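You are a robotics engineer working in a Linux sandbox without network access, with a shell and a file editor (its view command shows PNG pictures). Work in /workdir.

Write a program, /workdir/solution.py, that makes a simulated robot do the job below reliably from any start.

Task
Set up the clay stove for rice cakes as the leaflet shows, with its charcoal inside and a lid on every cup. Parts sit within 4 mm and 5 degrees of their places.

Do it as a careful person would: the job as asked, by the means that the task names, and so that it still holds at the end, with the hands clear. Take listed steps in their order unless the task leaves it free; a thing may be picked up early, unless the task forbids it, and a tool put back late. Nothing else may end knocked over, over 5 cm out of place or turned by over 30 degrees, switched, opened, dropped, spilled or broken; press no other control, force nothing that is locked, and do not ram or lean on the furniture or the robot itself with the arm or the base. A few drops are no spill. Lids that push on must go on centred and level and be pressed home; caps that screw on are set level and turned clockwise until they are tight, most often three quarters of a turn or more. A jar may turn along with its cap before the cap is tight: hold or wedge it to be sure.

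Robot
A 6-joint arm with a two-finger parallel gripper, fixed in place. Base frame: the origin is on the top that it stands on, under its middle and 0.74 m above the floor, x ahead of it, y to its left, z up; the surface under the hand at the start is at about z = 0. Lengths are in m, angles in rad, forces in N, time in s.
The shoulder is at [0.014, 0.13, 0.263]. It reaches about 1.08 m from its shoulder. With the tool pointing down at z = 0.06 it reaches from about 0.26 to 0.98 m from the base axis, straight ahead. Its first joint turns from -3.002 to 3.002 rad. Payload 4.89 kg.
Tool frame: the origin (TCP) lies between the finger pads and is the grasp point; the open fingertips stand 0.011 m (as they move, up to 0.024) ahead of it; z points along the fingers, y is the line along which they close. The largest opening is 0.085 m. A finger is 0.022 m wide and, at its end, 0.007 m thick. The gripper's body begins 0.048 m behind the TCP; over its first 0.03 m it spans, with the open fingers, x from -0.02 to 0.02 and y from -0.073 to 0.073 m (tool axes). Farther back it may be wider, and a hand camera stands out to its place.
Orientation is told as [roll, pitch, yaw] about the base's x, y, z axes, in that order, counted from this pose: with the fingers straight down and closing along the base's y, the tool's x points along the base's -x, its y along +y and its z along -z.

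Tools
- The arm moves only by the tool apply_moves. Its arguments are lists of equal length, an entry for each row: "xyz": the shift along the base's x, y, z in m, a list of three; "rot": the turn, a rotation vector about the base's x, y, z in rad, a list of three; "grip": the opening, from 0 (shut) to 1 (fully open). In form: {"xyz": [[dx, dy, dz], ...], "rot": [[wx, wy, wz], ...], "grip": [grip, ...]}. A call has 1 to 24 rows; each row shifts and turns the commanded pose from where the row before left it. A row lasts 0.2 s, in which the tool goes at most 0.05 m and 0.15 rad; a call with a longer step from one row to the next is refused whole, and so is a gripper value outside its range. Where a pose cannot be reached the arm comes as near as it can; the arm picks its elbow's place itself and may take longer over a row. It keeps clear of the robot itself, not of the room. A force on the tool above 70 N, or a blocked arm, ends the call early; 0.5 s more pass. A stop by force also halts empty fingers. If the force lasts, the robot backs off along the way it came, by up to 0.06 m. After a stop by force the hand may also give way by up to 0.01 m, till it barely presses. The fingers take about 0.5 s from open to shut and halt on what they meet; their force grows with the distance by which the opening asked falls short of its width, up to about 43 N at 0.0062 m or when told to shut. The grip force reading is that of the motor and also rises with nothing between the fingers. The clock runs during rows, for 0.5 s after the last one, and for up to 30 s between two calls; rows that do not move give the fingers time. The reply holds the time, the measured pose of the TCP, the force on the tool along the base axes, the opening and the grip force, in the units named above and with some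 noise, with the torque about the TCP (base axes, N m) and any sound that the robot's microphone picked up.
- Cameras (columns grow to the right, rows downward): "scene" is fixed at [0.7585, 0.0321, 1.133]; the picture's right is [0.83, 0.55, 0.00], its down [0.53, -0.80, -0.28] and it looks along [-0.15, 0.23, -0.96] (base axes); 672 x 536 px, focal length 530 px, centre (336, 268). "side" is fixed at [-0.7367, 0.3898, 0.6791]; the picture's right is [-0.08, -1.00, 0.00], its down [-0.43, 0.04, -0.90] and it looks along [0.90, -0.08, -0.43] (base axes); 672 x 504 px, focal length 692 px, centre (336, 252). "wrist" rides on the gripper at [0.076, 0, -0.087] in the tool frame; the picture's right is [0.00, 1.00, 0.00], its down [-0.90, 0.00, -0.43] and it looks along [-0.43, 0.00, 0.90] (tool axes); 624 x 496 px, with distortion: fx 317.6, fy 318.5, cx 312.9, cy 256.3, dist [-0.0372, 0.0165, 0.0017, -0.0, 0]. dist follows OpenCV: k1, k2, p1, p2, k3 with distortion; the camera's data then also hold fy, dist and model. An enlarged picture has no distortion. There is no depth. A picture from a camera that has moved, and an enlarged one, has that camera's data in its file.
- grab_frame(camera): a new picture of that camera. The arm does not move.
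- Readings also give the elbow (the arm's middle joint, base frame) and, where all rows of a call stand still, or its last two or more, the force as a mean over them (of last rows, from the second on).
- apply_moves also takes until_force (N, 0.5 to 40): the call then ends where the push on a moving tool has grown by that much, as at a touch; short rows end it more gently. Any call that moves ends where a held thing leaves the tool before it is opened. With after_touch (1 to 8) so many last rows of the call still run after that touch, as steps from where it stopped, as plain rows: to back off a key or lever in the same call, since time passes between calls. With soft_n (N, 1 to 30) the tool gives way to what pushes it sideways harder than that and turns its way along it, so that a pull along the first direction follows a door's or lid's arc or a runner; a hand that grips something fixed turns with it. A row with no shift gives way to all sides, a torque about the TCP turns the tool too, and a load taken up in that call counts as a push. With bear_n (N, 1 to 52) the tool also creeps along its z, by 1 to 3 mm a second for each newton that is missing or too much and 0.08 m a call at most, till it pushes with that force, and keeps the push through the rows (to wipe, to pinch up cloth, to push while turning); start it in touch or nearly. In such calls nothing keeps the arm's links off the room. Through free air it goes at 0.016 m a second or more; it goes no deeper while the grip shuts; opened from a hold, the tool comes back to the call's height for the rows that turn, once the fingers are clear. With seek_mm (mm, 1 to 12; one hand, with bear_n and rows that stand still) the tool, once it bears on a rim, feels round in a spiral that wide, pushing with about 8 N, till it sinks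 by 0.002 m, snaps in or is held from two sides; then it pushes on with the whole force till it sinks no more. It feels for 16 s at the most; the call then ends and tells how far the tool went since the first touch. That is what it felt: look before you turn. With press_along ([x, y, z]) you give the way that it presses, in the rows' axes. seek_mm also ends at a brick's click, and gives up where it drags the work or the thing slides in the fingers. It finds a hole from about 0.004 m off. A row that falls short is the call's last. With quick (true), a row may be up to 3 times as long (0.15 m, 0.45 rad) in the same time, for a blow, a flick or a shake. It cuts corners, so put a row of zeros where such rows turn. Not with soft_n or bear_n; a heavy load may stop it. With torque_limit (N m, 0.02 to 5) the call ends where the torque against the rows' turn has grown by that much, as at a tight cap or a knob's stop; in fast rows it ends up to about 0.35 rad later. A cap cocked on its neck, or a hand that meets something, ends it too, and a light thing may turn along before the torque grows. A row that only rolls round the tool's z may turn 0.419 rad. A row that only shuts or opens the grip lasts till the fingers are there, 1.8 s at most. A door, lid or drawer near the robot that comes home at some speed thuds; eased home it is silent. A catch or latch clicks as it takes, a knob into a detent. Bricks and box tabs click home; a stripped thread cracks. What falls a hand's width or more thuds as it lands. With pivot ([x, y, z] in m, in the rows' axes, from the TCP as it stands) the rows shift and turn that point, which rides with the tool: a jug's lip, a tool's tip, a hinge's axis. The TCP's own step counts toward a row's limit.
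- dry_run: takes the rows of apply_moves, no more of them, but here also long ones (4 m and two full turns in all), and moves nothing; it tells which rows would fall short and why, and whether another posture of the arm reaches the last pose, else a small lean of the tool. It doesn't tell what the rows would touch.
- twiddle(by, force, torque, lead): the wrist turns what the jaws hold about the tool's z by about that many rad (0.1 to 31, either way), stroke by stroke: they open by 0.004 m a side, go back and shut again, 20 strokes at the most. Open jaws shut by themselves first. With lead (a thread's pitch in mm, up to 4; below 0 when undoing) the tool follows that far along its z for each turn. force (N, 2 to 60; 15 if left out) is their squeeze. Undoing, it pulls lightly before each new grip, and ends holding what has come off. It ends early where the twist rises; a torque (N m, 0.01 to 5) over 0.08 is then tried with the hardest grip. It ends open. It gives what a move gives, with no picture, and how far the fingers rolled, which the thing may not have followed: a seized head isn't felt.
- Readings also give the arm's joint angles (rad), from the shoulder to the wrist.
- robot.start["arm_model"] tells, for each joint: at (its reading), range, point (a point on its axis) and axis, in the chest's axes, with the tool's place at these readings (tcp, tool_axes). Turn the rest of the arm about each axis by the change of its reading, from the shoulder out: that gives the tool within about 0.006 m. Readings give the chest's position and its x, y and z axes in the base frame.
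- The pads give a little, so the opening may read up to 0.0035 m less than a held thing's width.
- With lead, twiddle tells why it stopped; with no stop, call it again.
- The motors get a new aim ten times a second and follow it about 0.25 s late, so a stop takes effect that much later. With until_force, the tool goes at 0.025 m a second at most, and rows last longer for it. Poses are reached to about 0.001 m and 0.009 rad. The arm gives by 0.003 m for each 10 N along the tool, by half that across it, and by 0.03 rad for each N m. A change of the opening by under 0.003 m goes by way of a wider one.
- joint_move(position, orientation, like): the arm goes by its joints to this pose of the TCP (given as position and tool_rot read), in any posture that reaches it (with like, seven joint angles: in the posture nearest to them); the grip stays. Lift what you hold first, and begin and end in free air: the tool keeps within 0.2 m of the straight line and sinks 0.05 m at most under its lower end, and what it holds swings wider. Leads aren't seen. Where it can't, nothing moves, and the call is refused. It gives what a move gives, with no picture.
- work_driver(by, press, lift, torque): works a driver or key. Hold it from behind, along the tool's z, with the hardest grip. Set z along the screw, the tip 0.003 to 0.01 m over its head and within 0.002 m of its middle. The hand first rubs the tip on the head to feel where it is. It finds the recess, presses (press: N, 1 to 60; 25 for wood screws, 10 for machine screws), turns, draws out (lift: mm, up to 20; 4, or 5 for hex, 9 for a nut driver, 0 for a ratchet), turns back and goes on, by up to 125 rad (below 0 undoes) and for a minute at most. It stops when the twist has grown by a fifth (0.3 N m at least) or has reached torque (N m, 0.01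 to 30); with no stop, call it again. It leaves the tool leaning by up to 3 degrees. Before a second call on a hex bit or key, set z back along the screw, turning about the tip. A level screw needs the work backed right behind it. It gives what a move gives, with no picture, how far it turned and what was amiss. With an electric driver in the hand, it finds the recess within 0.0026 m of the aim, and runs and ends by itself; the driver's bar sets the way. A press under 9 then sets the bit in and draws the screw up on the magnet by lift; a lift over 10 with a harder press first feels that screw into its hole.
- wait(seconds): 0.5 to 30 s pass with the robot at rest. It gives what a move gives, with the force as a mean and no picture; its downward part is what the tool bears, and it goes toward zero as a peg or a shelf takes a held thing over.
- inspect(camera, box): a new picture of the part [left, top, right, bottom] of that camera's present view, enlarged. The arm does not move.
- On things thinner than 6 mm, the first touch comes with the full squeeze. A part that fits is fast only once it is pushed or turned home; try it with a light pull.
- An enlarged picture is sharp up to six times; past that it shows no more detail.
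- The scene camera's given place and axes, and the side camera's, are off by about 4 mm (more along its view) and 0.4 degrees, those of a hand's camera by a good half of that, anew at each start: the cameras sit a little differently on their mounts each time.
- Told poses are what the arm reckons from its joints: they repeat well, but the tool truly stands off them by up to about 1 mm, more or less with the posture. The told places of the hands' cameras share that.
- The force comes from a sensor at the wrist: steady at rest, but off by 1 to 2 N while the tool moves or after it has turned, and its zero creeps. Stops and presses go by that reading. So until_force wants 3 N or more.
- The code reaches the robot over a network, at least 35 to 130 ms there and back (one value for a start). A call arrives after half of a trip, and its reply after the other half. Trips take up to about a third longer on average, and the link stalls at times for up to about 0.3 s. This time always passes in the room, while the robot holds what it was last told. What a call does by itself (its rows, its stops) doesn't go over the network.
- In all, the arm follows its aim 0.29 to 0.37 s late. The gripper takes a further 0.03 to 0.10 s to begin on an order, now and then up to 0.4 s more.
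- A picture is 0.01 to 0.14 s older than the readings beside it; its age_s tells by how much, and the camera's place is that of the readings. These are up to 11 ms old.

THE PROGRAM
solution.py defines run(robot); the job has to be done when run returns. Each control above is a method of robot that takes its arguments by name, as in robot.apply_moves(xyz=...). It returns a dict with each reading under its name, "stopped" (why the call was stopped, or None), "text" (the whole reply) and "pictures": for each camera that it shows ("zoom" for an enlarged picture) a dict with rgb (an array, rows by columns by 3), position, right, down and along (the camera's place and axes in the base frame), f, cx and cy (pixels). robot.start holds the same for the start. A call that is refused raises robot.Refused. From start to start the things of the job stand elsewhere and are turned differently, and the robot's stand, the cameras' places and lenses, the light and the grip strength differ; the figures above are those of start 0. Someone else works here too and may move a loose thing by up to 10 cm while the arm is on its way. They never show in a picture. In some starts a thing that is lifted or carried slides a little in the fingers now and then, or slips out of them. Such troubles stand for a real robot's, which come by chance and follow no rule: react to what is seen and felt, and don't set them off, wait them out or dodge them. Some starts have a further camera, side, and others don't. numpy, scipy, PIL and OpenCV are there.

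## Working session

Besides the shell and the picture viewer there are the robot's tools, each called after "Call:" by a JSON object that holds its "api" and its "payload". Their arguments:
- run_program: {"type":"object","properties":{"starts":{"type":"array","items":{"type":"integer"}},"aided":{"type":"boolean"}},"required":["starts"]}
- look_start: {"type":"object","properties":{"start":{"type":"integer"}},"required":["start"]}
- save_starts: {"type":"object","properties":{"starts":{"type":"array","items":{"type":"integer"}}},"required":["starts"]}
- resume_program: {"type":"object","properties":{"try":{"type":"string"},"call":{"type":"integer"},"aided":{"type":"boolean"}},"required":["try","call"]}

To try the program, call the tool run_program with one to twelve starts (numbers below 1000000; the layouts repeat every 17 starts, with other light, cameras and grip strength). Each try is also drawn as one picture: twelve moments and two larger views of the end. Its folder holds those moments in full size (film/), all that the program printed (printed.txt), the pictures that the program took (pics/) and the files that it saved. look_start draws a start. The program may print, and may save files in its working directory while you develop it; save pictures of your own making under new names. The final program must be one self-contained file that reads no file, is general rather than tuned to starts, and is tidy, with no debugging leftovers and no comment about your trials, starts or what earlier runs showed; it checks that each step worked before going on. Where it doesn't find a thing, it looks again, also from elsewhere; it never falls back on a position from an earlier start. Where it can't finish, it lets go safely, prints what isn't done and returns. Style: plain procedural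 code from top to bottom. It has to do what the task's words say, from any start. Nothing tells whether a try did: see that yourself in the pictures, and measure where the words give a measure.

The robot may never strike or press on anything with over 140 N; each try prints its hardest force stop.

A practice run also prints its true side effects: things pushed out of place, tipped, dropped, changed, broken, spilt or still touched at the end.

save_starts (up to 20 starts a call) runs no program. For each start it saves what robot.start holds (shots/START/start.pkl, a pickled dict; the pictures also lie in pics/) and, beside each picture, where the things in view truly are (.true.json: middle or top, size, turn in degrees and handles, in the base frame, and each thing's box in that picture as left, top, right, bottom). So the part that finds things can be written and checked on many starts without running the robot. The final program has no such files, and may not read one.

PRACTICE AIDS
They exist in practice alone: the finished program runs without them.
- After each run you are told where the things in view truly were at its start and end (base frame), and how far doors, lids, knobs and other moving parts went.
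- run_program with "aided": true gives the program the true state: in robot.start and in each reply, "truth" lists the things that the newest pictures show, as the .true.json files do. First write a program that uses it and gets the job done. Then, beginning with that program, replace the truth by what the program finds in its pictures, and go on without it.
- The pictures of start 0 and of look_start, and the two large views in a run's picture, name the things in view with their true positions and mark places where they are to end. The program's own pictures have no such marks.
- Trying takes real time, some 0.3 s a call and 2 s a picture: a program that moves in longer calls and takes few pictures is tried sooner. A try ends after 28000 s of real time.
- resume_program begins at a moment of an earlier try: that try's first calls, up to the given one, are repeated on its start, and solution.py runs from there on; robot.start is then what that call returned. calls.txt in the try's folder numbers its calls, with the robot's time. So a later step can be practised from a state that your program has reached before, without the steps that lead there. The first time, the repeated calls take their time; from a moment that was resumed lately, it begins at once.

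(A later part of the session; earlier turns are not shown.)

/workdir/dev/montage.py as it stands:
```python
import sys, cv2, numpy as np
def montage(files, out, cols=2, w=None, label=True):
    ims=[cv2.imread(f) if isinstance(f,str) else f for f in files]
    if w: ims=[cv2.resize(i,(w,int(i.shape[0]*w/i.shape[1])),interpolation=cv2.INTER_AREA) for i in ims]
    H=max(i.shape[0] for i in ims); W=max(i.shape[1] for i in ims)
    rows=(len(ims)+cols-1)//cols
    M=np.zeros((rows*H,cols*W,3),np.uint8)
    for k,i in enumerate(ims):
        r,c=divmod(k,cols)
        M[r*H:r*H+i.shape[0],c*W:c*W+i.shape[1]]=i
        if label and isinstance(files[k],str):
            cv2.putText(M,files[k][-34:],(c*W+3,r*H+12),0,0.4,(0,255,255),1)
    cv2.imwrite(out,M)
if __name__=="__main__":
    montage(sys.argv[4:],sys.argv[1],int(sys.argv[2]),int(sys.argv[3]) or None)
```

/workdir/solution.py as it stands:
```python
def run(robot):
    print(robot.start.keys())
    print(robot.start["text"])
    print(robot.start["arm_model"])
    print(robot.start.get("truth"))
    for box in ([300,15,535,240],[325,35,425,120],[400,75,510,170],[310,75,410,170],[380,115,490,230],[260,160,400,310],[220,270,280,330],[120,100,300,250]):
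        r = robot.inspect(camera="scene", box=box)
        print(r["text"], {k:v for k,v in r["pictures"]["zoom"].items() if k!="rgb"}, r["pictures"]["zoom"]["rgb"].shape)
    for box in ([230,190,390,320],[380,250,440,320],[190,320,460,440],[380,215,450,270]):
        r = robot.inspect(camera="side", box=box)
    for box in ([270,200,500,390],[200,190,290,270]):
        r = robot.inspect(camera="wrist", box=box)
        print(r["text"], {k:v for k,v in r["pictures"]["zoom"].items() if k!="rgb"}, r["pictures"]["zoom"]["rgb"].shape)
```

View /tmp/m1.png

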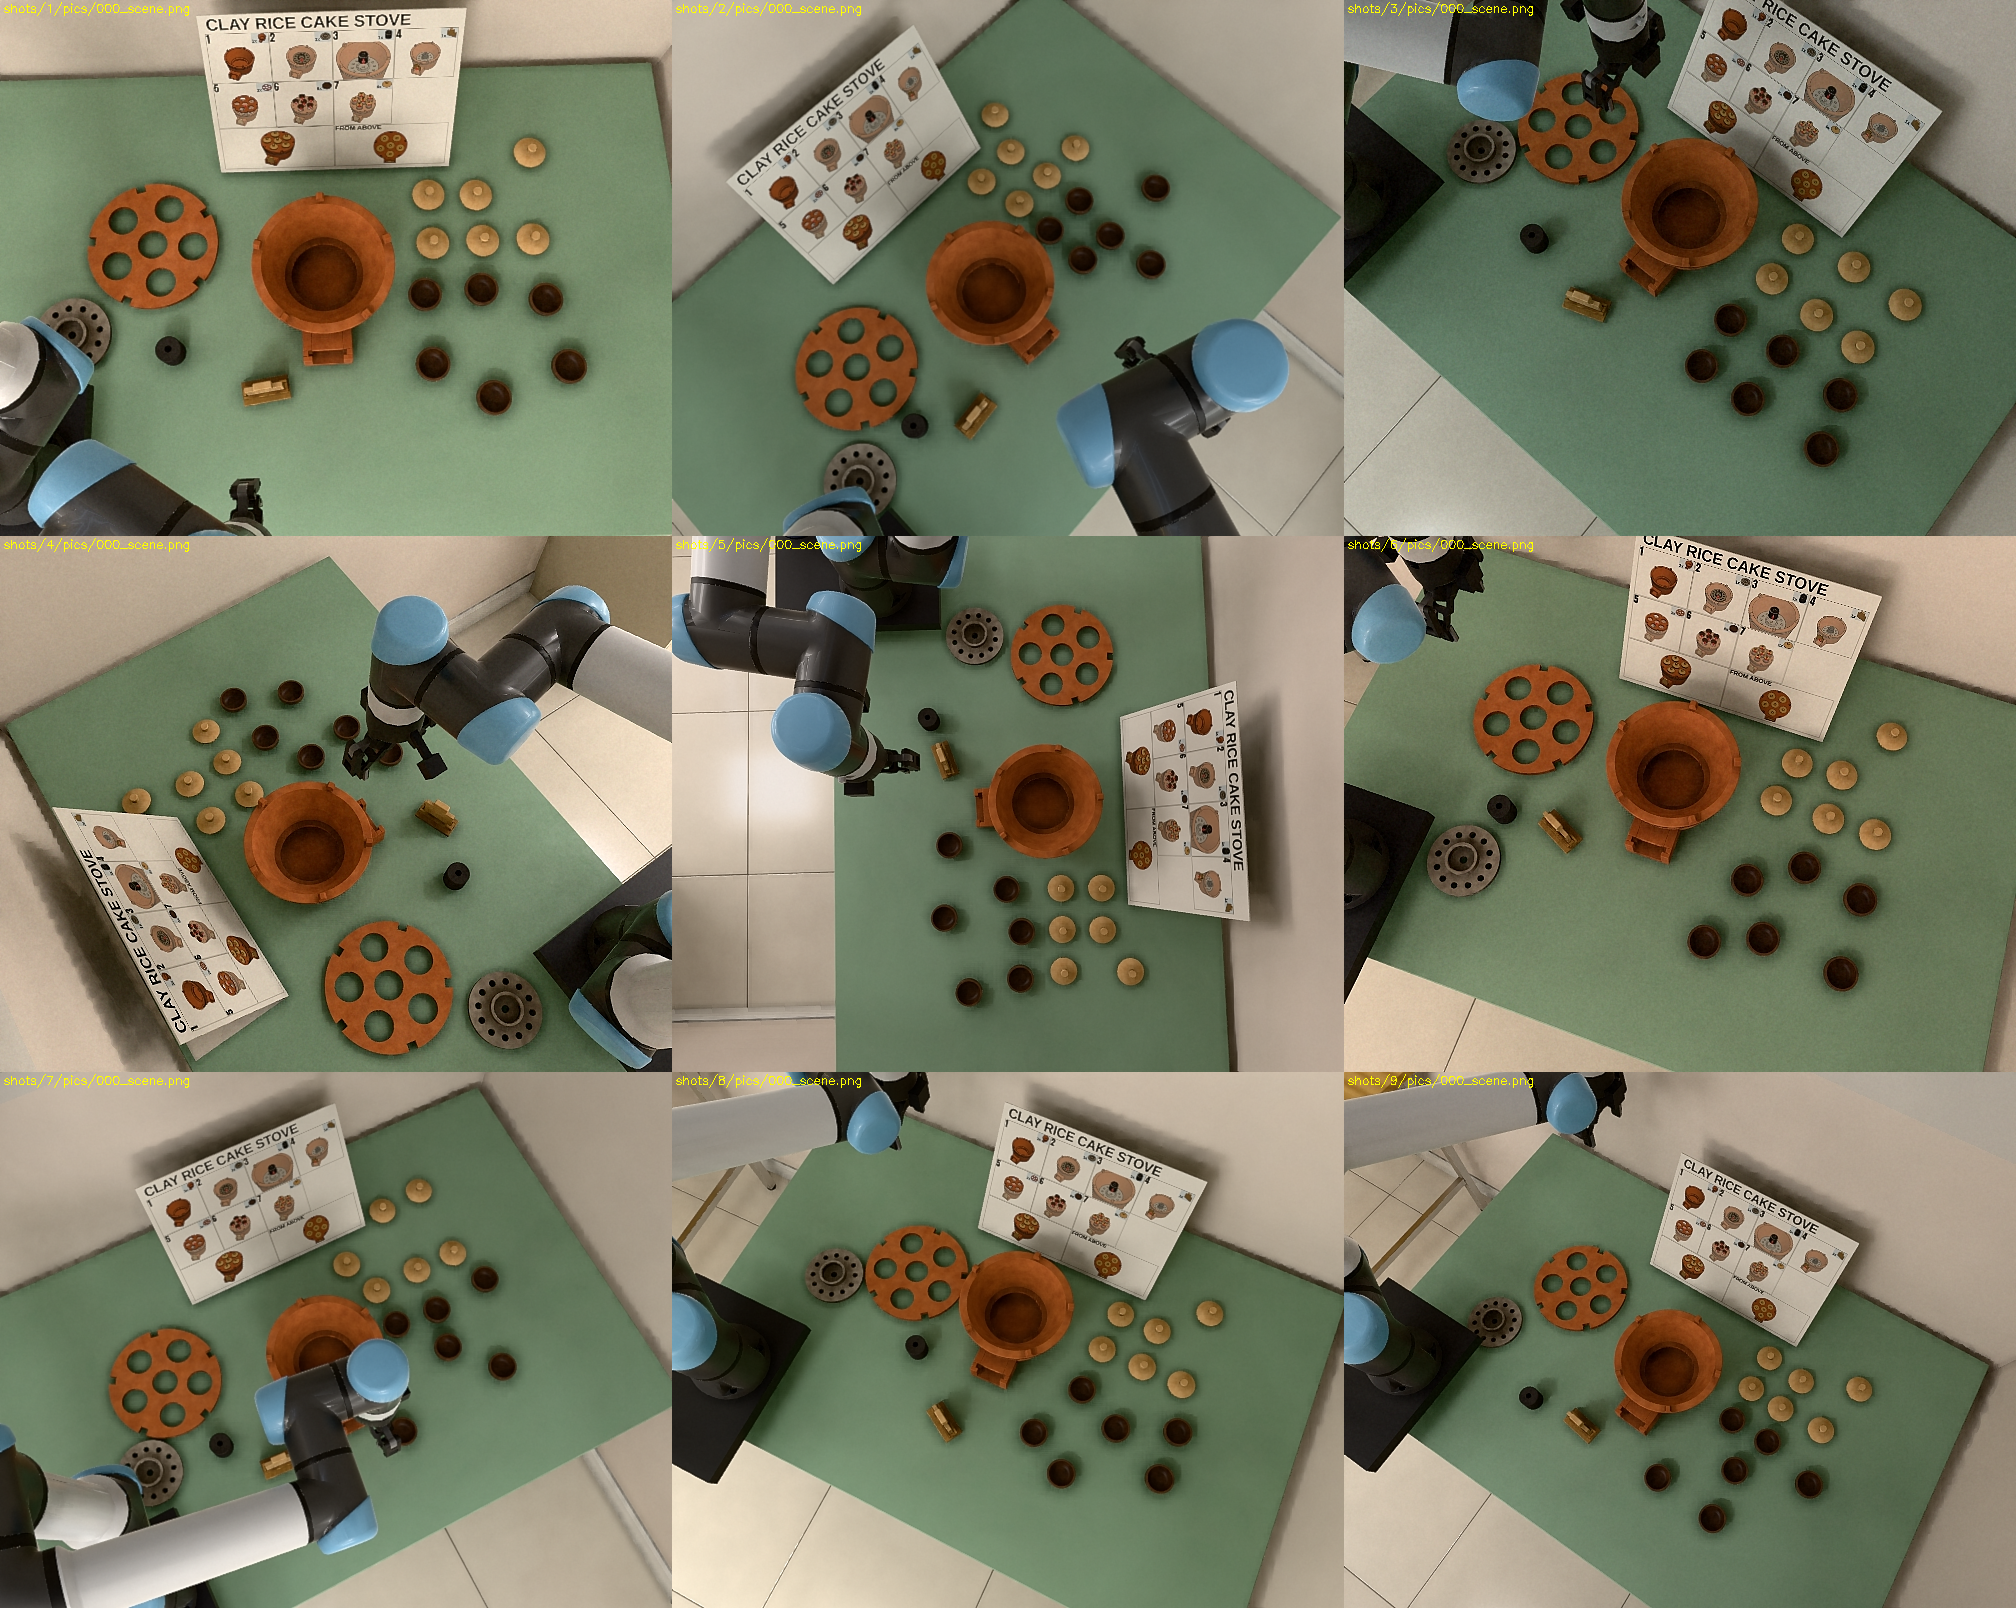

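View /tmp/m2.png

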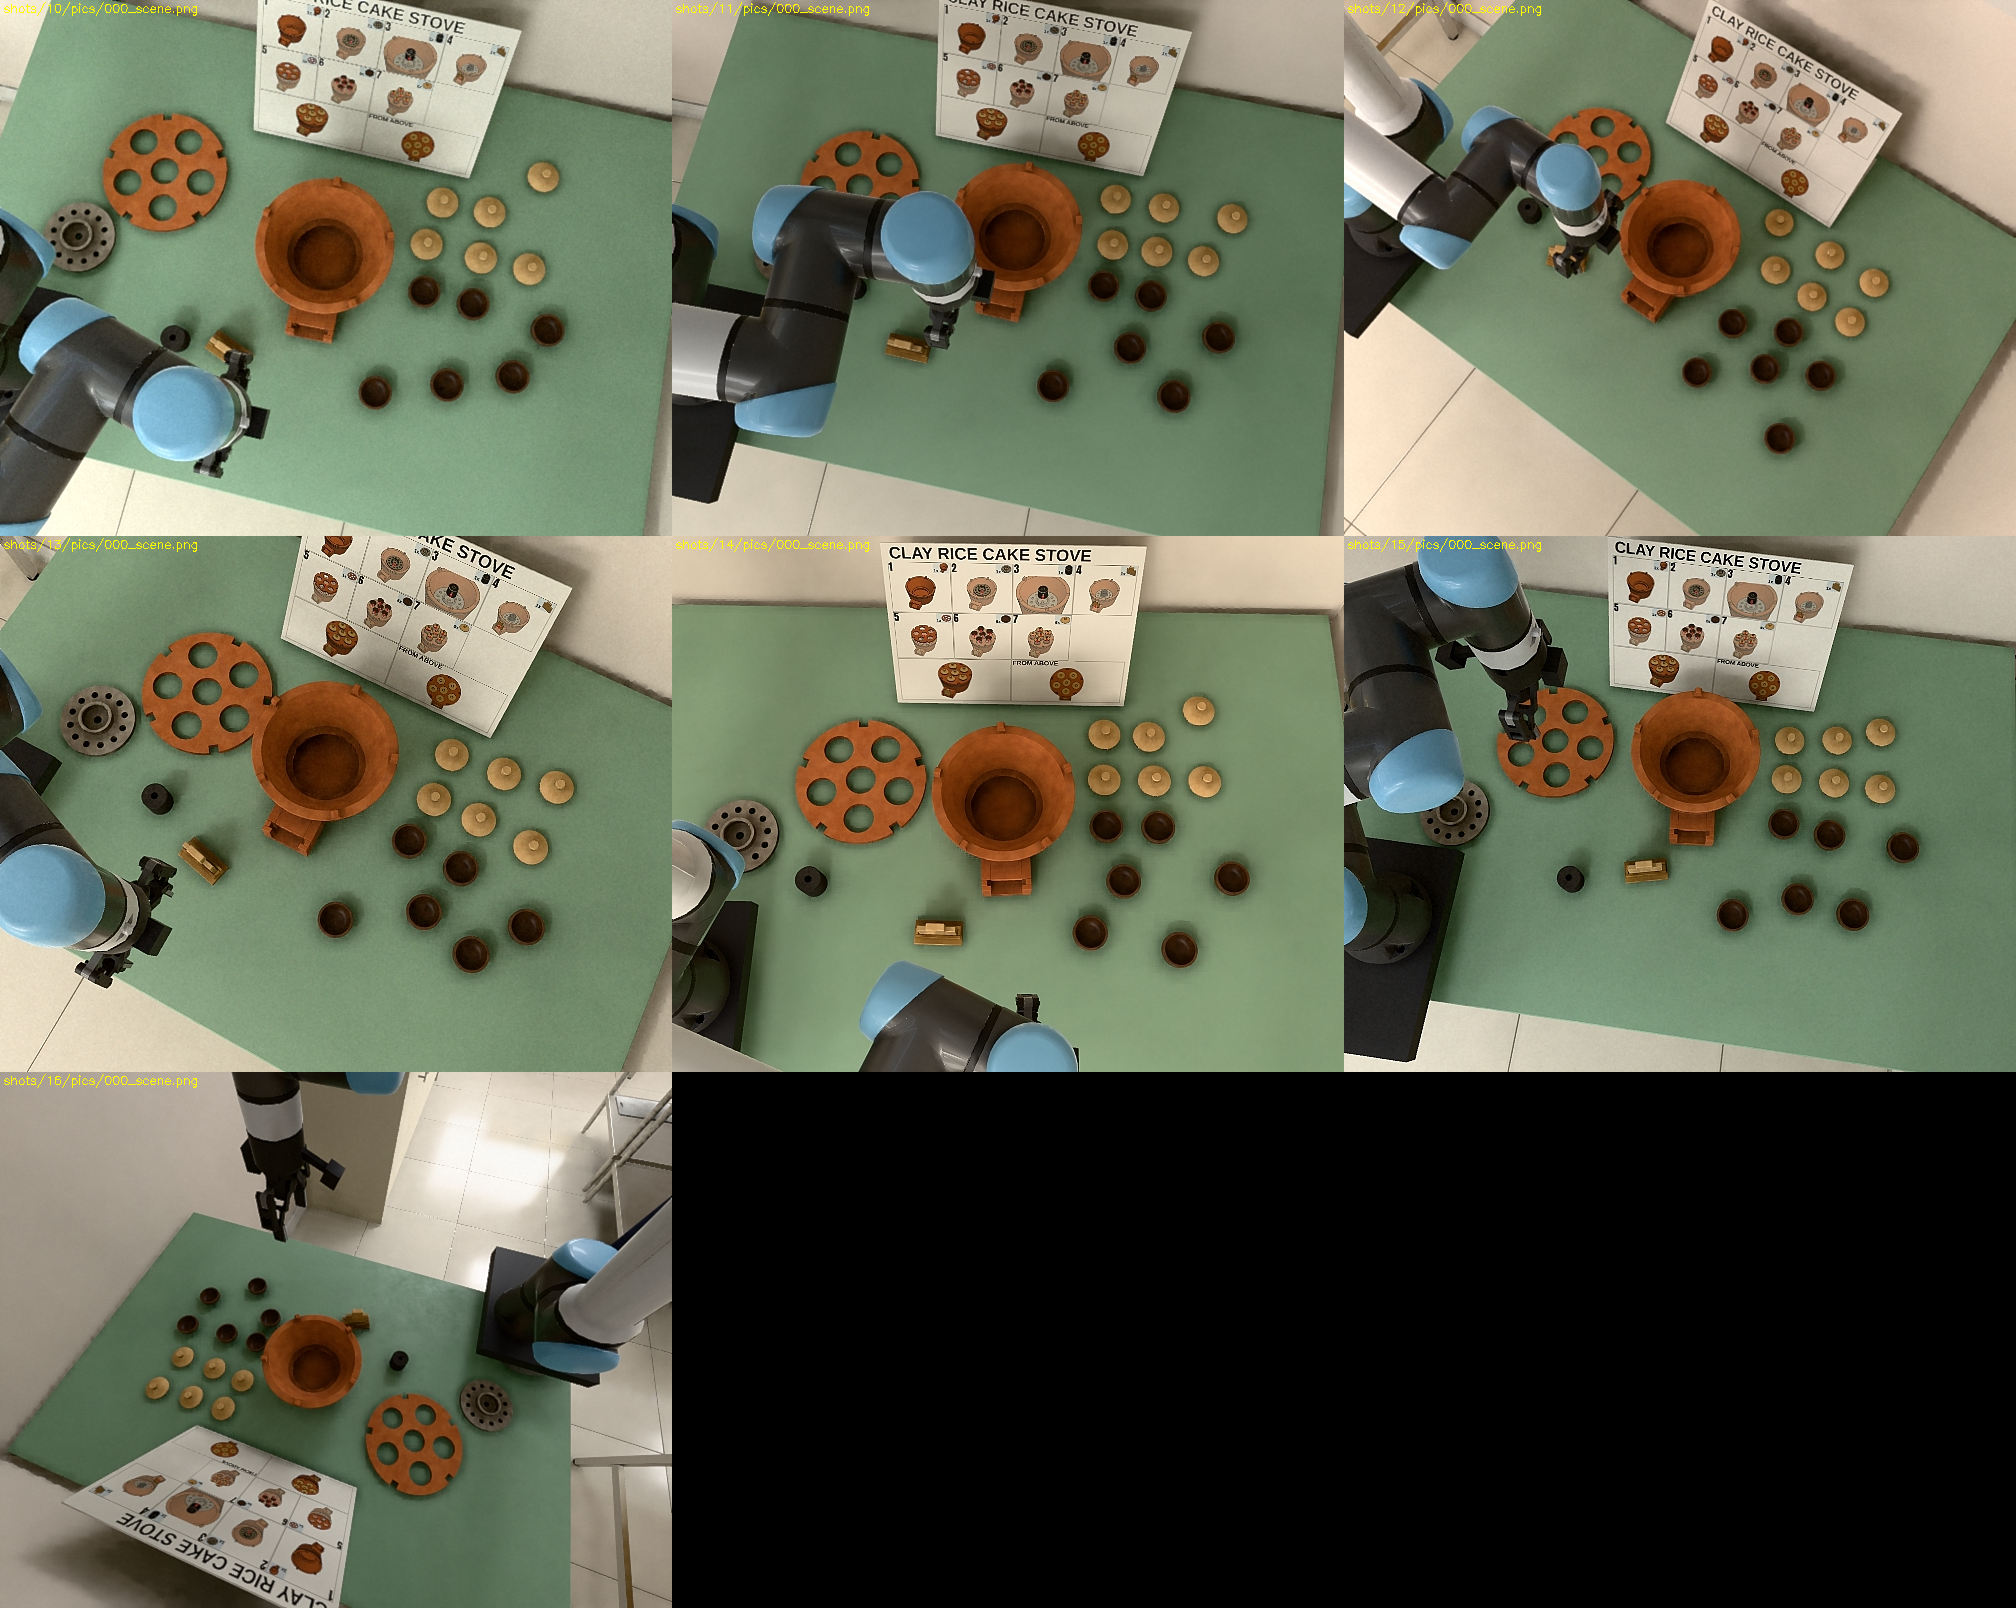

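```bash
cd /workdir; cat > dev/base.py <<'EOF'
import numpy as np, pickle, time
from scipy.spatial.transform import Rotation as Rot
DOWN = np.diag([-1.0, 1.0, -1.0])
S = {}
def rz(a): return Rot.from_rotvec([0,0,a]).as_matrix()
def rv(v): return Rot.from_rotvec(v).as_matrix()
def pose_of(r):
    return np.array(r["position"], float), Rot.from_euler("xyz", r["tool_rot"]).as_matrix() @ DOWN
def begin(robot):
    S["robot"]=robot; S["r"]=robot.start; S["grip"]=1.0; S["log"]=[]
def go(p, R, grip=None, step=0.045, **kw):
    if grip is not None: S["grip"]=grip
    p0,R0=pose_of(S["r"])
    d=np.array(p)-p0; w=Rot.from_matrix(R@R0.T).as_rotvec()
    n=int(max(1,np.ceil(np.linalg.norm(d)/step),np.ceil(np.linalg.norm(w)/0.14)))
    k=0
    while k<n:
        m=min(24,n-k); k+=m
        S["r"]=S["robot"].apply_moves(xyz=[list(d/n)]*m, rot=[list(w/n)]*m, grip=[S["grip"]]*m, **kw)
        if S["r"]["stopped"]: print("stopped",S["r"]["stopped"]); break
    p1,R1=pose_of(S["r"])
    print("go",np.round(p,4),"err mm",np.round((p1-p)*1000,1),"rot err",np.round(Rot.from_matrix(R1@R.T).as_rotvec(),4),"t",S["r"]["clock"],list(S["r"]["pictures"]))
    return S["r"]
def keep(tag,r):
    S["log"].append((tag,r))
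def snap(tag,cam="wrist"):
    r=S["robot"].grab_frame(camera=cam); keep(tag,r); return r["pictures"][cam]
def proj(c,P):
    d=np.atleast_2d(P)-c["position"]
    x=d@c["right"]/(d@c["along"]); y=d@c["down"]/(d@c["along"])
    return np.c_[c["cx"]+c["f"]*x,c["cy"]+c.get("fy",c["f"])*y]
def zoom(tag,c,P,rad,cam="wrist"):
    u,v=proj(c,P)[0]; h=rad*c["f"]/((np.array(P)-c["position"])@c["along"])
    H,W=c["rgb"].shape[:2]
    r=S["robot"].inspect(camera=cam,box=[int(max(0,u-h)),int(max(0,v-h)),int(min(W,u+h)),int(min(H,v+h))]); keep(tag,r); return r["pictures"]["zoom"]
def done():
    pickle.dump(S["log"],open("log.pkl","wb"))
EOF
cat dev/base.py > solution.py; cat >> solution.py <<'EOF'
def run(robot):
    begin(robot)
    p0,R0=pose_of(robot.start)
    for tgt in ([0.149,0.197,0.02],[0.109,0.187,0.02],[0.207,0.082,0.02],[0.083,0.23,0.02],[0.912,0.544,0.025],[0.95,0.193,0.02]):
        d=np.array(tgt)-p0
        r=robot.dry_run(xyz=[[d[0],d[1],-0.15],[0,0,d[2]+0.15]],rot=[[0,0,0]]*2,grip=[1,1])
        print(tgt,{k:v for k,v in r.items() if k not in("pictures","truth")})
    r=go([0.50,0.353,0.33],DOWN); print(r["text"])
    r=robot.wait(seconds=0.5); print(r["text"]); S["r"]=r
    c=snap("stove0"); zoom("stove0z",c,[0.528,0.353,0.128],0.125)
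    go([0.528,0.33,0.28],rz(np.pi/2)@DOWN)
    c=snap("stove90"); zoom("stove90z",c,[0.528,0.353,0.128],0.125)
    go([0.532,0.26,0.19],rz(np.pi/2)@DOWN)
    c=snap("mouth90"); zoom("mouth90z",c,[0.532,0.22,0.06],0.05)
    go([0.532,0.17,0.13],rz(np.pi/2)@DOWN)
    c=snap("mouth90b"); zoom("mouth90bz",c,[0.532,0.22,0.04],0.055)
    go([0.56,0.205,0.17],DOWN)
    c=snap("mouth0"); zoom("mouth0z",c,[0.532,0.22,0.06],0.05)
    go([0.50,0.13,0.17],DOWN)
    c=snap("door0"); zoom("door0z",c,[0.445,0.14,0.04],0.06)
    go([0.445,0.14,0.15],DOWN)
    c=snap("door0b"); zoom("door0bz",c,[0.445,0.14,0.04],0.06)
    go([0.445,0.14,0.15],rz(0.9)@DOWN)
    c=snap("door50"); zoom("door50z",c,[0.445,0.14,0.04],0.06)
    go([0.445,0.14,0.15],rz(-0.7)@DOWN)
    c=snap("door-40"); zoom("door-40z",c,[0.445,0.14,0.04],0.06)
    go([0.30,0.203,0.15],DOWN)
    go([0.27,0.203,0.10],DOWN)
    c=snap("coal"); zoom("coalz",c,[0.27,0.203,0.03],0.04)
    go([0.25,0.25,0.2],DOWN)
    go([0.17,0.25,0.14],rz(0.8)@DOWN)
    c=snap("grate"); zoom("gratez",c,[0.149,0.197,0.02],0.07)
    go([0.212,0.415,0.2],DOWN)
    c=snap("plate0"); zoom("plate0z",c,[0.212,0.415,0.01],0.12)
    go([0.212,0.415,0.2],rz(1.5)@DOWN)
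    c=snap("plate90"); zoom("plate90z",c,[0.212,0.415,0.01],0.12)
    go([0.212,0.415,0.12],rz(3.0)@DOWN)
    c=snap("plate180"); zoom("plate180z",c,[0.212,0.415,0.01],0.12)
    go([0.212,0.415,0.25],rz(1.0)@DOWN)
    go([0.641,0.066,0.25],DOWN)
    go([0.641,0.066,0.08],DOWN)
    c=snap("cup"); zoom("cupz",c,[0.641,0.066,0.02],0.04)
    cs=snap("side","side"); 
    go([0.75,0.1,0.2],DOWN)
    go([0.81,0.375,0.2],DOWN)
    go([0.81,0.375,0.08],DOWN)
    c=snap("lid"); zoom("lidz",c,[0.81,0.375,0.02],0.04); zoom("lidz2",c,[0.9,0.375,0.02],0.04)
    go([0.81,0.375,0.3],DOWN)
    go([0.3,0.35,0.3],DOWN)
    zoom("hand",cs,[0.3,0.35,0.38],0.12,"side")
    go([0.3,0.35,0.3],DOWN,grip=0.4)
    snap("w40")
    zoom("hand40",cs,[0.3,0.35,0.38],0.12,"side")
    r=go([0.3,0.35,0.3],DOWN,grip=0.0); print(r["text"])
    snap("w0")
    zoom("hand0",cs,[0.3,0.35,0.38],0.12,"side")
    go([0.3,0.35,0.3],rz(np.pi/2)@DOWN,grip=0.0)
    zoom("hand90",cs,[0.3,0.35,0.38],0.12,"side")
    done()
EOF
```

```text
(no output)
```

Call:
{"api": "run_program", "payload": {"starts": [0], "aided": true}}

```text
start 0: the program ran to its end; ended at 61 s after 74 calls; force stops 0; side effects: none; picture: runs/003_start0/film.png
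truly, at the start (base frame, m): clay stove middle [0.528, 0.338, 0.07], turned 2.0 degrees; fire grate middle [0.149, 0.197, 0.012], turned 8.0 degrees; charcoal briquette middle [0.27, 0.203, 0.023], turned -5.0 degrees; cup plate middle [0.212, 0.415, 0.006], turned 4.0 degrees; clay cup middle [0.641, 0.066, 0.012], turned -3.0 degrees; clay lid middle [0.711, 0.376, 0.016], turned -5.0 degrees; clay cup middle [0.75, 0.114, 0.012], turned 13.0 degrees; clay lid middle [0.81, 0.375, 0.016], turned 25.0 degrees; clay cup middle [0.907, 0.161, 0.012], turned 47.0 degrees; clay lid middle [0.9, 0.375, 0.016], turned 50.0 degrees; clay cup middle [0.712, 0.271, 0.012], turned 111.0 degrees; clay lid middle [0.707, 0.46, 0.016], turned 79.0 degrees; clay cup middle [0.806, 0.205, 0.012], turned 150.0 degrees; clay lid middle [0.807, 0.467, 0.016], turned 98.0 degrees; clay cup middle [0.897, 0.288, 0.012], turned 179.0 degrees; clay lid middle [0.867, 0.56, 0.016], turned 136.0 degrees
truly, at the end (base frame, m): clay stove middle [0.528, 0.338, 0.07], turned 2.0 degrees; fire grate middle [0.149, 0.197, 0.012], turned 8.0 degrees; charcoal briquette middle [0.27, 0.203, 0.023], turned -5.0 degrees; cup plate middle [0.212, 0.415, 0.006], turned 4.0 degrees; clay cup middle [0.641, 0.066, 0.012], turned -3.0 degrees; clay lid middle [0.711, 0.376, 0.016], turned -5.0 degrees; clay cup middle [0.75, 0.114, 0.012], turned 13.0 degrees; clay lid middle [0.81, 0.375, 0.016], turned 25.0 degrees; clay cup middle [0.907, 0.161, 0.012], turned 47.0 degrees; clay lid middle [0.9, 0.375, 0.016], turned 50.0 degrees; clay cup middle [0.712, 0.271, 0.012], turned 111.0 degrees; clay lid middle [0.707, 0.46, 0.016], turned 79.0 degrees; clay cup middle [0.806, 0.205, 0.012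], turned 150.0 degrees; clay lid middle [0.807, 0.467, 0.016], turned 98.0 degrees; clay cup middle [0.897, 0.288, 0.012], turned 179.0 degrees; clay lid middle [0.867, 0.56, 0.016], turned 136.0 degrees
0.17  0.13 ] err mm [0.2 0.5 0.1] rot err [ 0.004   0.001  -0.0008] t 9.4 []
go [0.56  0.205 0.17 ] err mm [ 0.1 -0.2 -1.3] rot err [-0.004  0.003  0.002] t 12.7 []
go [0.5  0.13 0.17] err mm [-0.2  0.8  0.5] rot err [ 0.005 -0.002  0.004] t 14.2 []
go [0.445 0.14  0.15 ] err mm [-0.6 -0.2  0.1] rot err [ 0.001 -0.    -0.005] t 15.5 []
go [0.445 0.14  0.15 ] err mm [ 0.3 -0.2 -0.3] rot err [0.0012 0.0016 0.002 ] t 17.8 []
go [0.445 0.14  0.15 ] err mm [ 0.3 -0.3 -0.6] rot err [ 0.0019  0.0023 -0.002 ] t 21.0 []
go [0.3   0.203 0.15 ] err mm [0.  0.2 0.3] rot err [-0.003  0.004  0.   ] t 23.1 []
go [0.27  0.203 0.1  ] err mm [ 0.3 -0.4  0.5] rot err [ 0.002 -0.003 -0.001] t 24.2 []
go [0.25 0.25 0.2 ] err mm [-0.5 -0.1  0.2] rot err [-0.    -0.003 -0.001] t 25.8 []
go [0.17 0.25 0.14] err mm [ 0.5  0.3 -0.3] rot err [-0.0049 -0.0022  0.003 ] t 27.8 []
go [0.212 0.415 0.2  ] err mm [-0.2 -0.2  0.3] rot err [ 0.003  0.005 -0.   ] t 29.9 []
go [0.212 0.415 0.2  ] err mm [ 0.2 -0.3  0.1] rot err [ 0.0042  0.0027 -0.001 ] t 32.9 []
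go [0.212 0.415 0.12 ] err mm [-0.1 -0.3  0.2] rot err [ 0.0024 -0.0044  0.    ] t 36.0 []
go [0.212 0.415 0.25 ] err mm [ 0.2 -0.2  1. ] rot err [ 0.0042 -0.0027  0.004 ] t 39.9 []
go [0.641 0.066 0.25 ] err mm [-0.2  0.2 -0.5] rot err [ 0.004  0.009 -0.   ] t 43.2 []
go [0.641 0.066 0.08 ] err mm [0.4 0.9 0. ] rot err [-0.004 -0.007  0.002] t 44.8 []
go [0.75 0.1  0.2 ] err mm [-0.1  0.   0.1] rot err [ 0.002 -0.002 -0.007] t 46.5 []
go [0.81  0.375 0.2  ] err mm [-0.2  0.2 -0.7] rot err [-0.004  0.005  0.   ] t 48.6 []
go [0.81  0.375 0.08 ] err mm [ 0.6 -0.7  0.5] rot err [ 0.002  0.002 -0.   ] t 50.0 []
go [0.81  0.375 0.3  ] err mm [-0.5 -0.6 -0.7] rot err [0.004 0.    0.   ] t 51.9 []
go [0.3  0.35 0.3 ] err mm [-0.5  0.8  0.8] rot err [-0.002 -0.009 -0.   ] t 55.1 []
go [0.3  0.35 0.3 ] err mm [0.6 0.2 0.9] rot err [0.    0.005 0.   ] t 56.1 []
go [0.3  0.35 0.3 ] err mm [-0.4 -0.4 -1. ] rot err [0.    0.005 0.   ] t 57.1 []
clock: 57.1
position: [0.2996, 0.3496, 0.299]
tool_rot: [0.0, 0.005, 0.0]
ft_force: [0.8, 0.6, 0.3]
ft_torque: [-0.08, 0.11, 0.02]
finger_gap: 0.0
finger_force: 33.5
joint angles: [0.646, -0.148, 0.0, 2.089, 1.937, 1.567, 0.646]
elbow: [0.006, -0.0321, 0.6829]
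joints allow a turn about the tool's z of: [2.269, -3.665]
chest position: [0.0001, -0.0002, 0.2632]
chest axes: [[1.0, 0.0, 0.0], [0.0, 1.0, 0.0], [0.0, 0.0, 1.0]]
go [0.3  0.35 0.3 ] err mm [-0.1 -0.5  0.5] rot err [0.005  0.     0.0012] t 60.4 []
```

```bash
cd /workdir; ls runs runs/003*; cat runs/003*/printed.txt
```

```text
runs:
002_start0
003_start0

runs/003_start0:
calls.txt
film
film.png
log.pkl
pics
printed.txt
solution.py
[0.149, 0.197, 0.02] {'stopped': None, 'text': "would fall short: row 2 (row 2: the arm would meet the robot's body; short by 0.163 m and 0.0 rad; no clear posture reaches the last pose from here; it does with the tool turned by [-0.192, -0.192, 0.0] rad about the base axes)", 'would fall short': "row 2 (row 2: the arm would meet the robot's body; short by 0.163 m and 0.0 rad; no clear posture reaches the last pose from here; it does with the tool turned by [-0.192, -0.192, 0.0] rad about the base axes)"}
[0.109, 0.187, 0.02] {'stopped': None, 'text': "would fall short: row 2 (row 2: the arm would meet the robot's body; short by 0.214 m and 0.0 rad; no clear posture reaches the last pose from here; it does with the tool turned by [-0.524, 0.0, 0.0] rad about the base axes)", 'would fall short': "row 2 (row 2: the arm would meet the robot's body; short by 0.214 m and 0.0 rad; no clear posture reaches the last pose from here; it does with the tool turned by [-0.524, 0.0, 0.0] rad about the base axes)"}
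[0.207, 0.082, 0.02] {'stopped': None, 'text': "would fall short: row 1, 2 (row 1: the arm would meet the robot's body; short by 0.021 m and 0.0 rad; no clear posture reaches the last pose from here; it does with the tool turned by [0.0, 0.262, 0.0] rad about the base axes)", 'would fall short': "row 1, 2 (row 1: the arm would meet the robot's body; short by 0.021 m and 0.0 rad; no clear posture reaches the last pose from here; it does with the tool turned by [0.0, 0.262, 0.0] rad about the base axes)"}
[0.083, 0.23, 0.02] {'stopped': None, 'text': "would fall short: row 1, 2 (row 1: the arm would meet the robot's body; short by 0.151 m and 0.0 rad; another posture of the arm reaches the last pose)", 'would fall short': "row 1, 2 (row 1: the arm would meet the robot's body; short by 0.151 m and 0.0 rad; another posture of the arm reaches the last pose)"}
[0.912, 0.544, 0.025] {'stopped': None, 'text': 'would fall short: row 1, 2 (row 1: joint 3 at its end (1 is at the shoulder); short by 0.125 m and 0.0 rad; no clear posture reaches the last pose from here)', 'would fall short': 'row 1, 2 (row 1: joint 3 at its end (1 is at the shoulder); short by 0.125 m and 0.0 rad; no clear posture reaches the last pose from here)'}
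[0.95, 0.193, 0.02] {'stopped': None, 'text': 'would fall short: row 1 (row 1: joint 3 at its end (1 is at the shoulder); short by 0.013 m and 0.0 rad; another posture of the arm reaches the last pose)', 'would fall short': 'row 1 (row 1: joint 3 at its end (1 is at the shoulder); short by 0.013 m and 0.0 rad; another posture of the arm reaches the last pose)'}
go [0.5   0.353 0.33 ] err mm [-0.4  0.1 -0.6] rot err [0.    0.003 0.   ] t 2.1 []
clock: 2.1
position: [0.4996, 0.3531, 0.3294]
tool_rot: [0.0, 0.003, 0.0]
ft_force: [-0.1, -0.3, 0.5]
ft_torque: [0.04, -0.03, 0.0]
finger_gap: 0.0851
finger_force: 0.0
joint angles: [0.436, 0.171, 0.0, 1.684, 1.852, 1.571, 0.436]
elbow: [0.1222, 0.037, 0.6821]
joints allow a turn about the tool's z of: [2.618, -3.491]
chest position: [0.0001, -0.0002, 0.2632]
chest axes: [[1.0, 0.0, 0.0], [0.0, 1.0, 0.0], [0.0, 0.0, 1.0]]
clock: 3.2
position: [0.5001, 0.3527, 0.3294]
tool_rot: [0.002, 0.0, 0.0]
ft_force: [0.2, -0.3, 0.5]
mean force: [0.12, -0.15, 0.44]
ft_torque: [0.03, 0.02, 0.01]
finger_gap: 0.0851
finger_force: 0.1
joint angles: [0.435, 0.169, 0.0, 1.688, 1.857, 1.569, 0.435]
elbow: [0.1221, 0.036, 0.682]
chest position: [0.0001, -0.0002, 0.2632]
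chest axes: [[1.0, 0.0, 0.0], [0.0, 1.0, 0.0], [0.0, 0.0, 1.0]]
go [0.528 0.33  0.28 ] err mm [-0.7  0.6  0.2] rot err [-0.      0.002   0.0002] t 6.5 []
go [0.532 0.26  0.19 ] err mm [ 0.4 -0.8  0.6] rot err [-0.     -0.007  -0.0018] t 7.9 []
go [0.532 0.17  0.13 ] err mm [0.2 0.5 0.1] rot err [ 0.004   0.001  -0.0008] t 9.4 []
go [0.56  0.205 0.17 ] err mm [ 0.1 -0.2 -1.3] rot err [-0.004  0.003  0.002] t 12.7 []
go [0.5  0.13 0.17] err mm [-0.2  0.8  0.5] rot err [ 0.005 -0.002  0.004] t 14.2 []
go [0.445 0.14  0.15 ] err mm [-0.6 -0.2  0.1] rot err [ 0.001 -0.    -0.005] t 15.5 []
go [0.445 0.14  0.15 ] err mm [ 0.3 -0.2 -0.3] rot err [0.0012 0.0016 0.002 ] t 17.8 []
go [0.445 0.14  0.15 ] err mm [ 0.3 -0.3 -0.6] rot err [ 0.0019  0.0023 -0.002 ] t 21.0 []
go [0.3   0.203 0.15 ] err mm [0.  0.2 0.3] rot err [-0.003  0.004  0.   ] t 23.1 []
go [0.27  0.203 0.1  ] err mm [ 0.3 -0.4  0.5] rot err [ 0.002 -0.003 -0.001] t 24.2 []
go [0.25 0.25 0.2 ] err mm [-0.5 -0.1  0.2] rot err [-0.    -0.003 -0.001] t 25.8 []
go [0.17 0.25 0.14] err mm [ 0.5  0.3 -0.3] rot err [-0.0049 -0.0022  0.003 ] t 27.8 []
go [0.212 0.415 0.2  ] err mm [-0.2 -0.2  0.3] rot err [ 0.003  0.005 -0.   ] t 29.9 []
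go [0.212 0.415 0.2  ] err mm [ 0.2 -0.3  0.1] rot err [ 0.0042  0.0027 -0.001 ] t 32.9 []
go [0.212 0.415 0.12 ] err mm [-0.1 -0.3  0.2] rot err [ 0.0024 -0.0044  0.    ] t 36.0 []
go [0.212 0.415 0.25 ] err mm [ 0.2 -0.2  1. ] rot err [ 0.0042 -0.0027  0.004 ] t 39.9 []
go [0.641 0.066 0.25 ] err mm [-0.2  0.2 -0.5] rot err [ 0.004  0.009 -0.   ] t 43.2 []
go [0.641 0.066 0.08 ] err mm [0.4 0.9 0. ] rot err [-0.004 -0.007  0.002] t 44.8 []
go [0.75 0.1  0.2 ] err mm [-0.1  0.   0.1] rot err [ 0.002 -0.002 -0.007] t 46.5 []
go [0.81  0.375 0.2  ] err mm [-0.2  0.2 -0.7] rot err [-0.004  0.005  0.   ] t 48.6 []
go [0.81  0.375 0.08 ] err mm [ 0.6 -0.7  0.5] rot err [ 0.002  0.002 -0.   ] t 50.0 []
go [0.81  0.375 0.3  ] err mm [-0.5 -0.6 -0.7] rot err [0.004 0.    0.   ] t 51.9 []
go [0.3  0.35 0.3 ] err mm [-0.5  0.8  0.8] rot err [-0.002 -0.009 -0.   ] t 55.1 []
go [0.3  0.35 0.3 ] err mm [0.6 0.2 0.9] rot err [0.    0.005 0.   ] t 56.1 []
go [0.3  0.35 0.3 ] err mm [-0.4 -0.4 -1. ] rot err [0.    0.005 0.   ] t 57.1 []
clock: 57.1
position: [0.2996, 0.3496, 0.299]
tool_rot: [0.0, 0.005, 0.0]
ft_force: [0.8, 0.6, 0.3]
ft_torque: [-0.08, 0.11, 0.02]
finger_gap: 0.0
finger_force: 33.5
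joint angles: [0.646, -0.148, 0.0, 2.089, 1.937, 1.567, 0.646]
elbow: [0.006, -0.0321, 0.6829]
joints allow a turn about the tool's z of: [2.269, -3.665]
chest position: [0.0001, -0.0002, 0.2632]
chest axes: [[1.0, 0.0, 0.0], [0.0, 1.0, 0.0], [0.0, 0.0, 1.0]]
go [0.3  0.35 0.3 ] err mm [-0.1 -0.5  0.5] rot err [0.005  0.     0.0012] t 60.4 []
```

```bash
cd /workdir; cat > dev/show.py <<'EOF'
import sys,pickle,cv2,numpy as np
sys.path.insert(0,'/workdir/dev')
from montage import montage
L=dict(pickle.load(open(sys.argv[1]+'/log.pkl','rb')))
ims=[]
for t in sys.argv[4:]:
    im=list(L[t]['pictures'].values())[0]['rgb'][:,:,::-1].copy()
    cv2.putText(im,t,(3,14),0,0.5,(0,255,255),1); ims.append(im)
montage(ims,sys.argv[2],int(sys.argv[3]))
EOF
python3 dev/show.py runs/003_start0 /tmp/m1.png 3 stove0z stove90z mouth90z mouth90bz mouth0z door0z door0bz door50z door-40z
python3 dev/show.py runs/003_start0 /tmp/m2.png 4 coalz gratez plate0z cupz lidz lidz2 w40 w0 hand hand40 hand0 hand90
```

```text
(no output)
```

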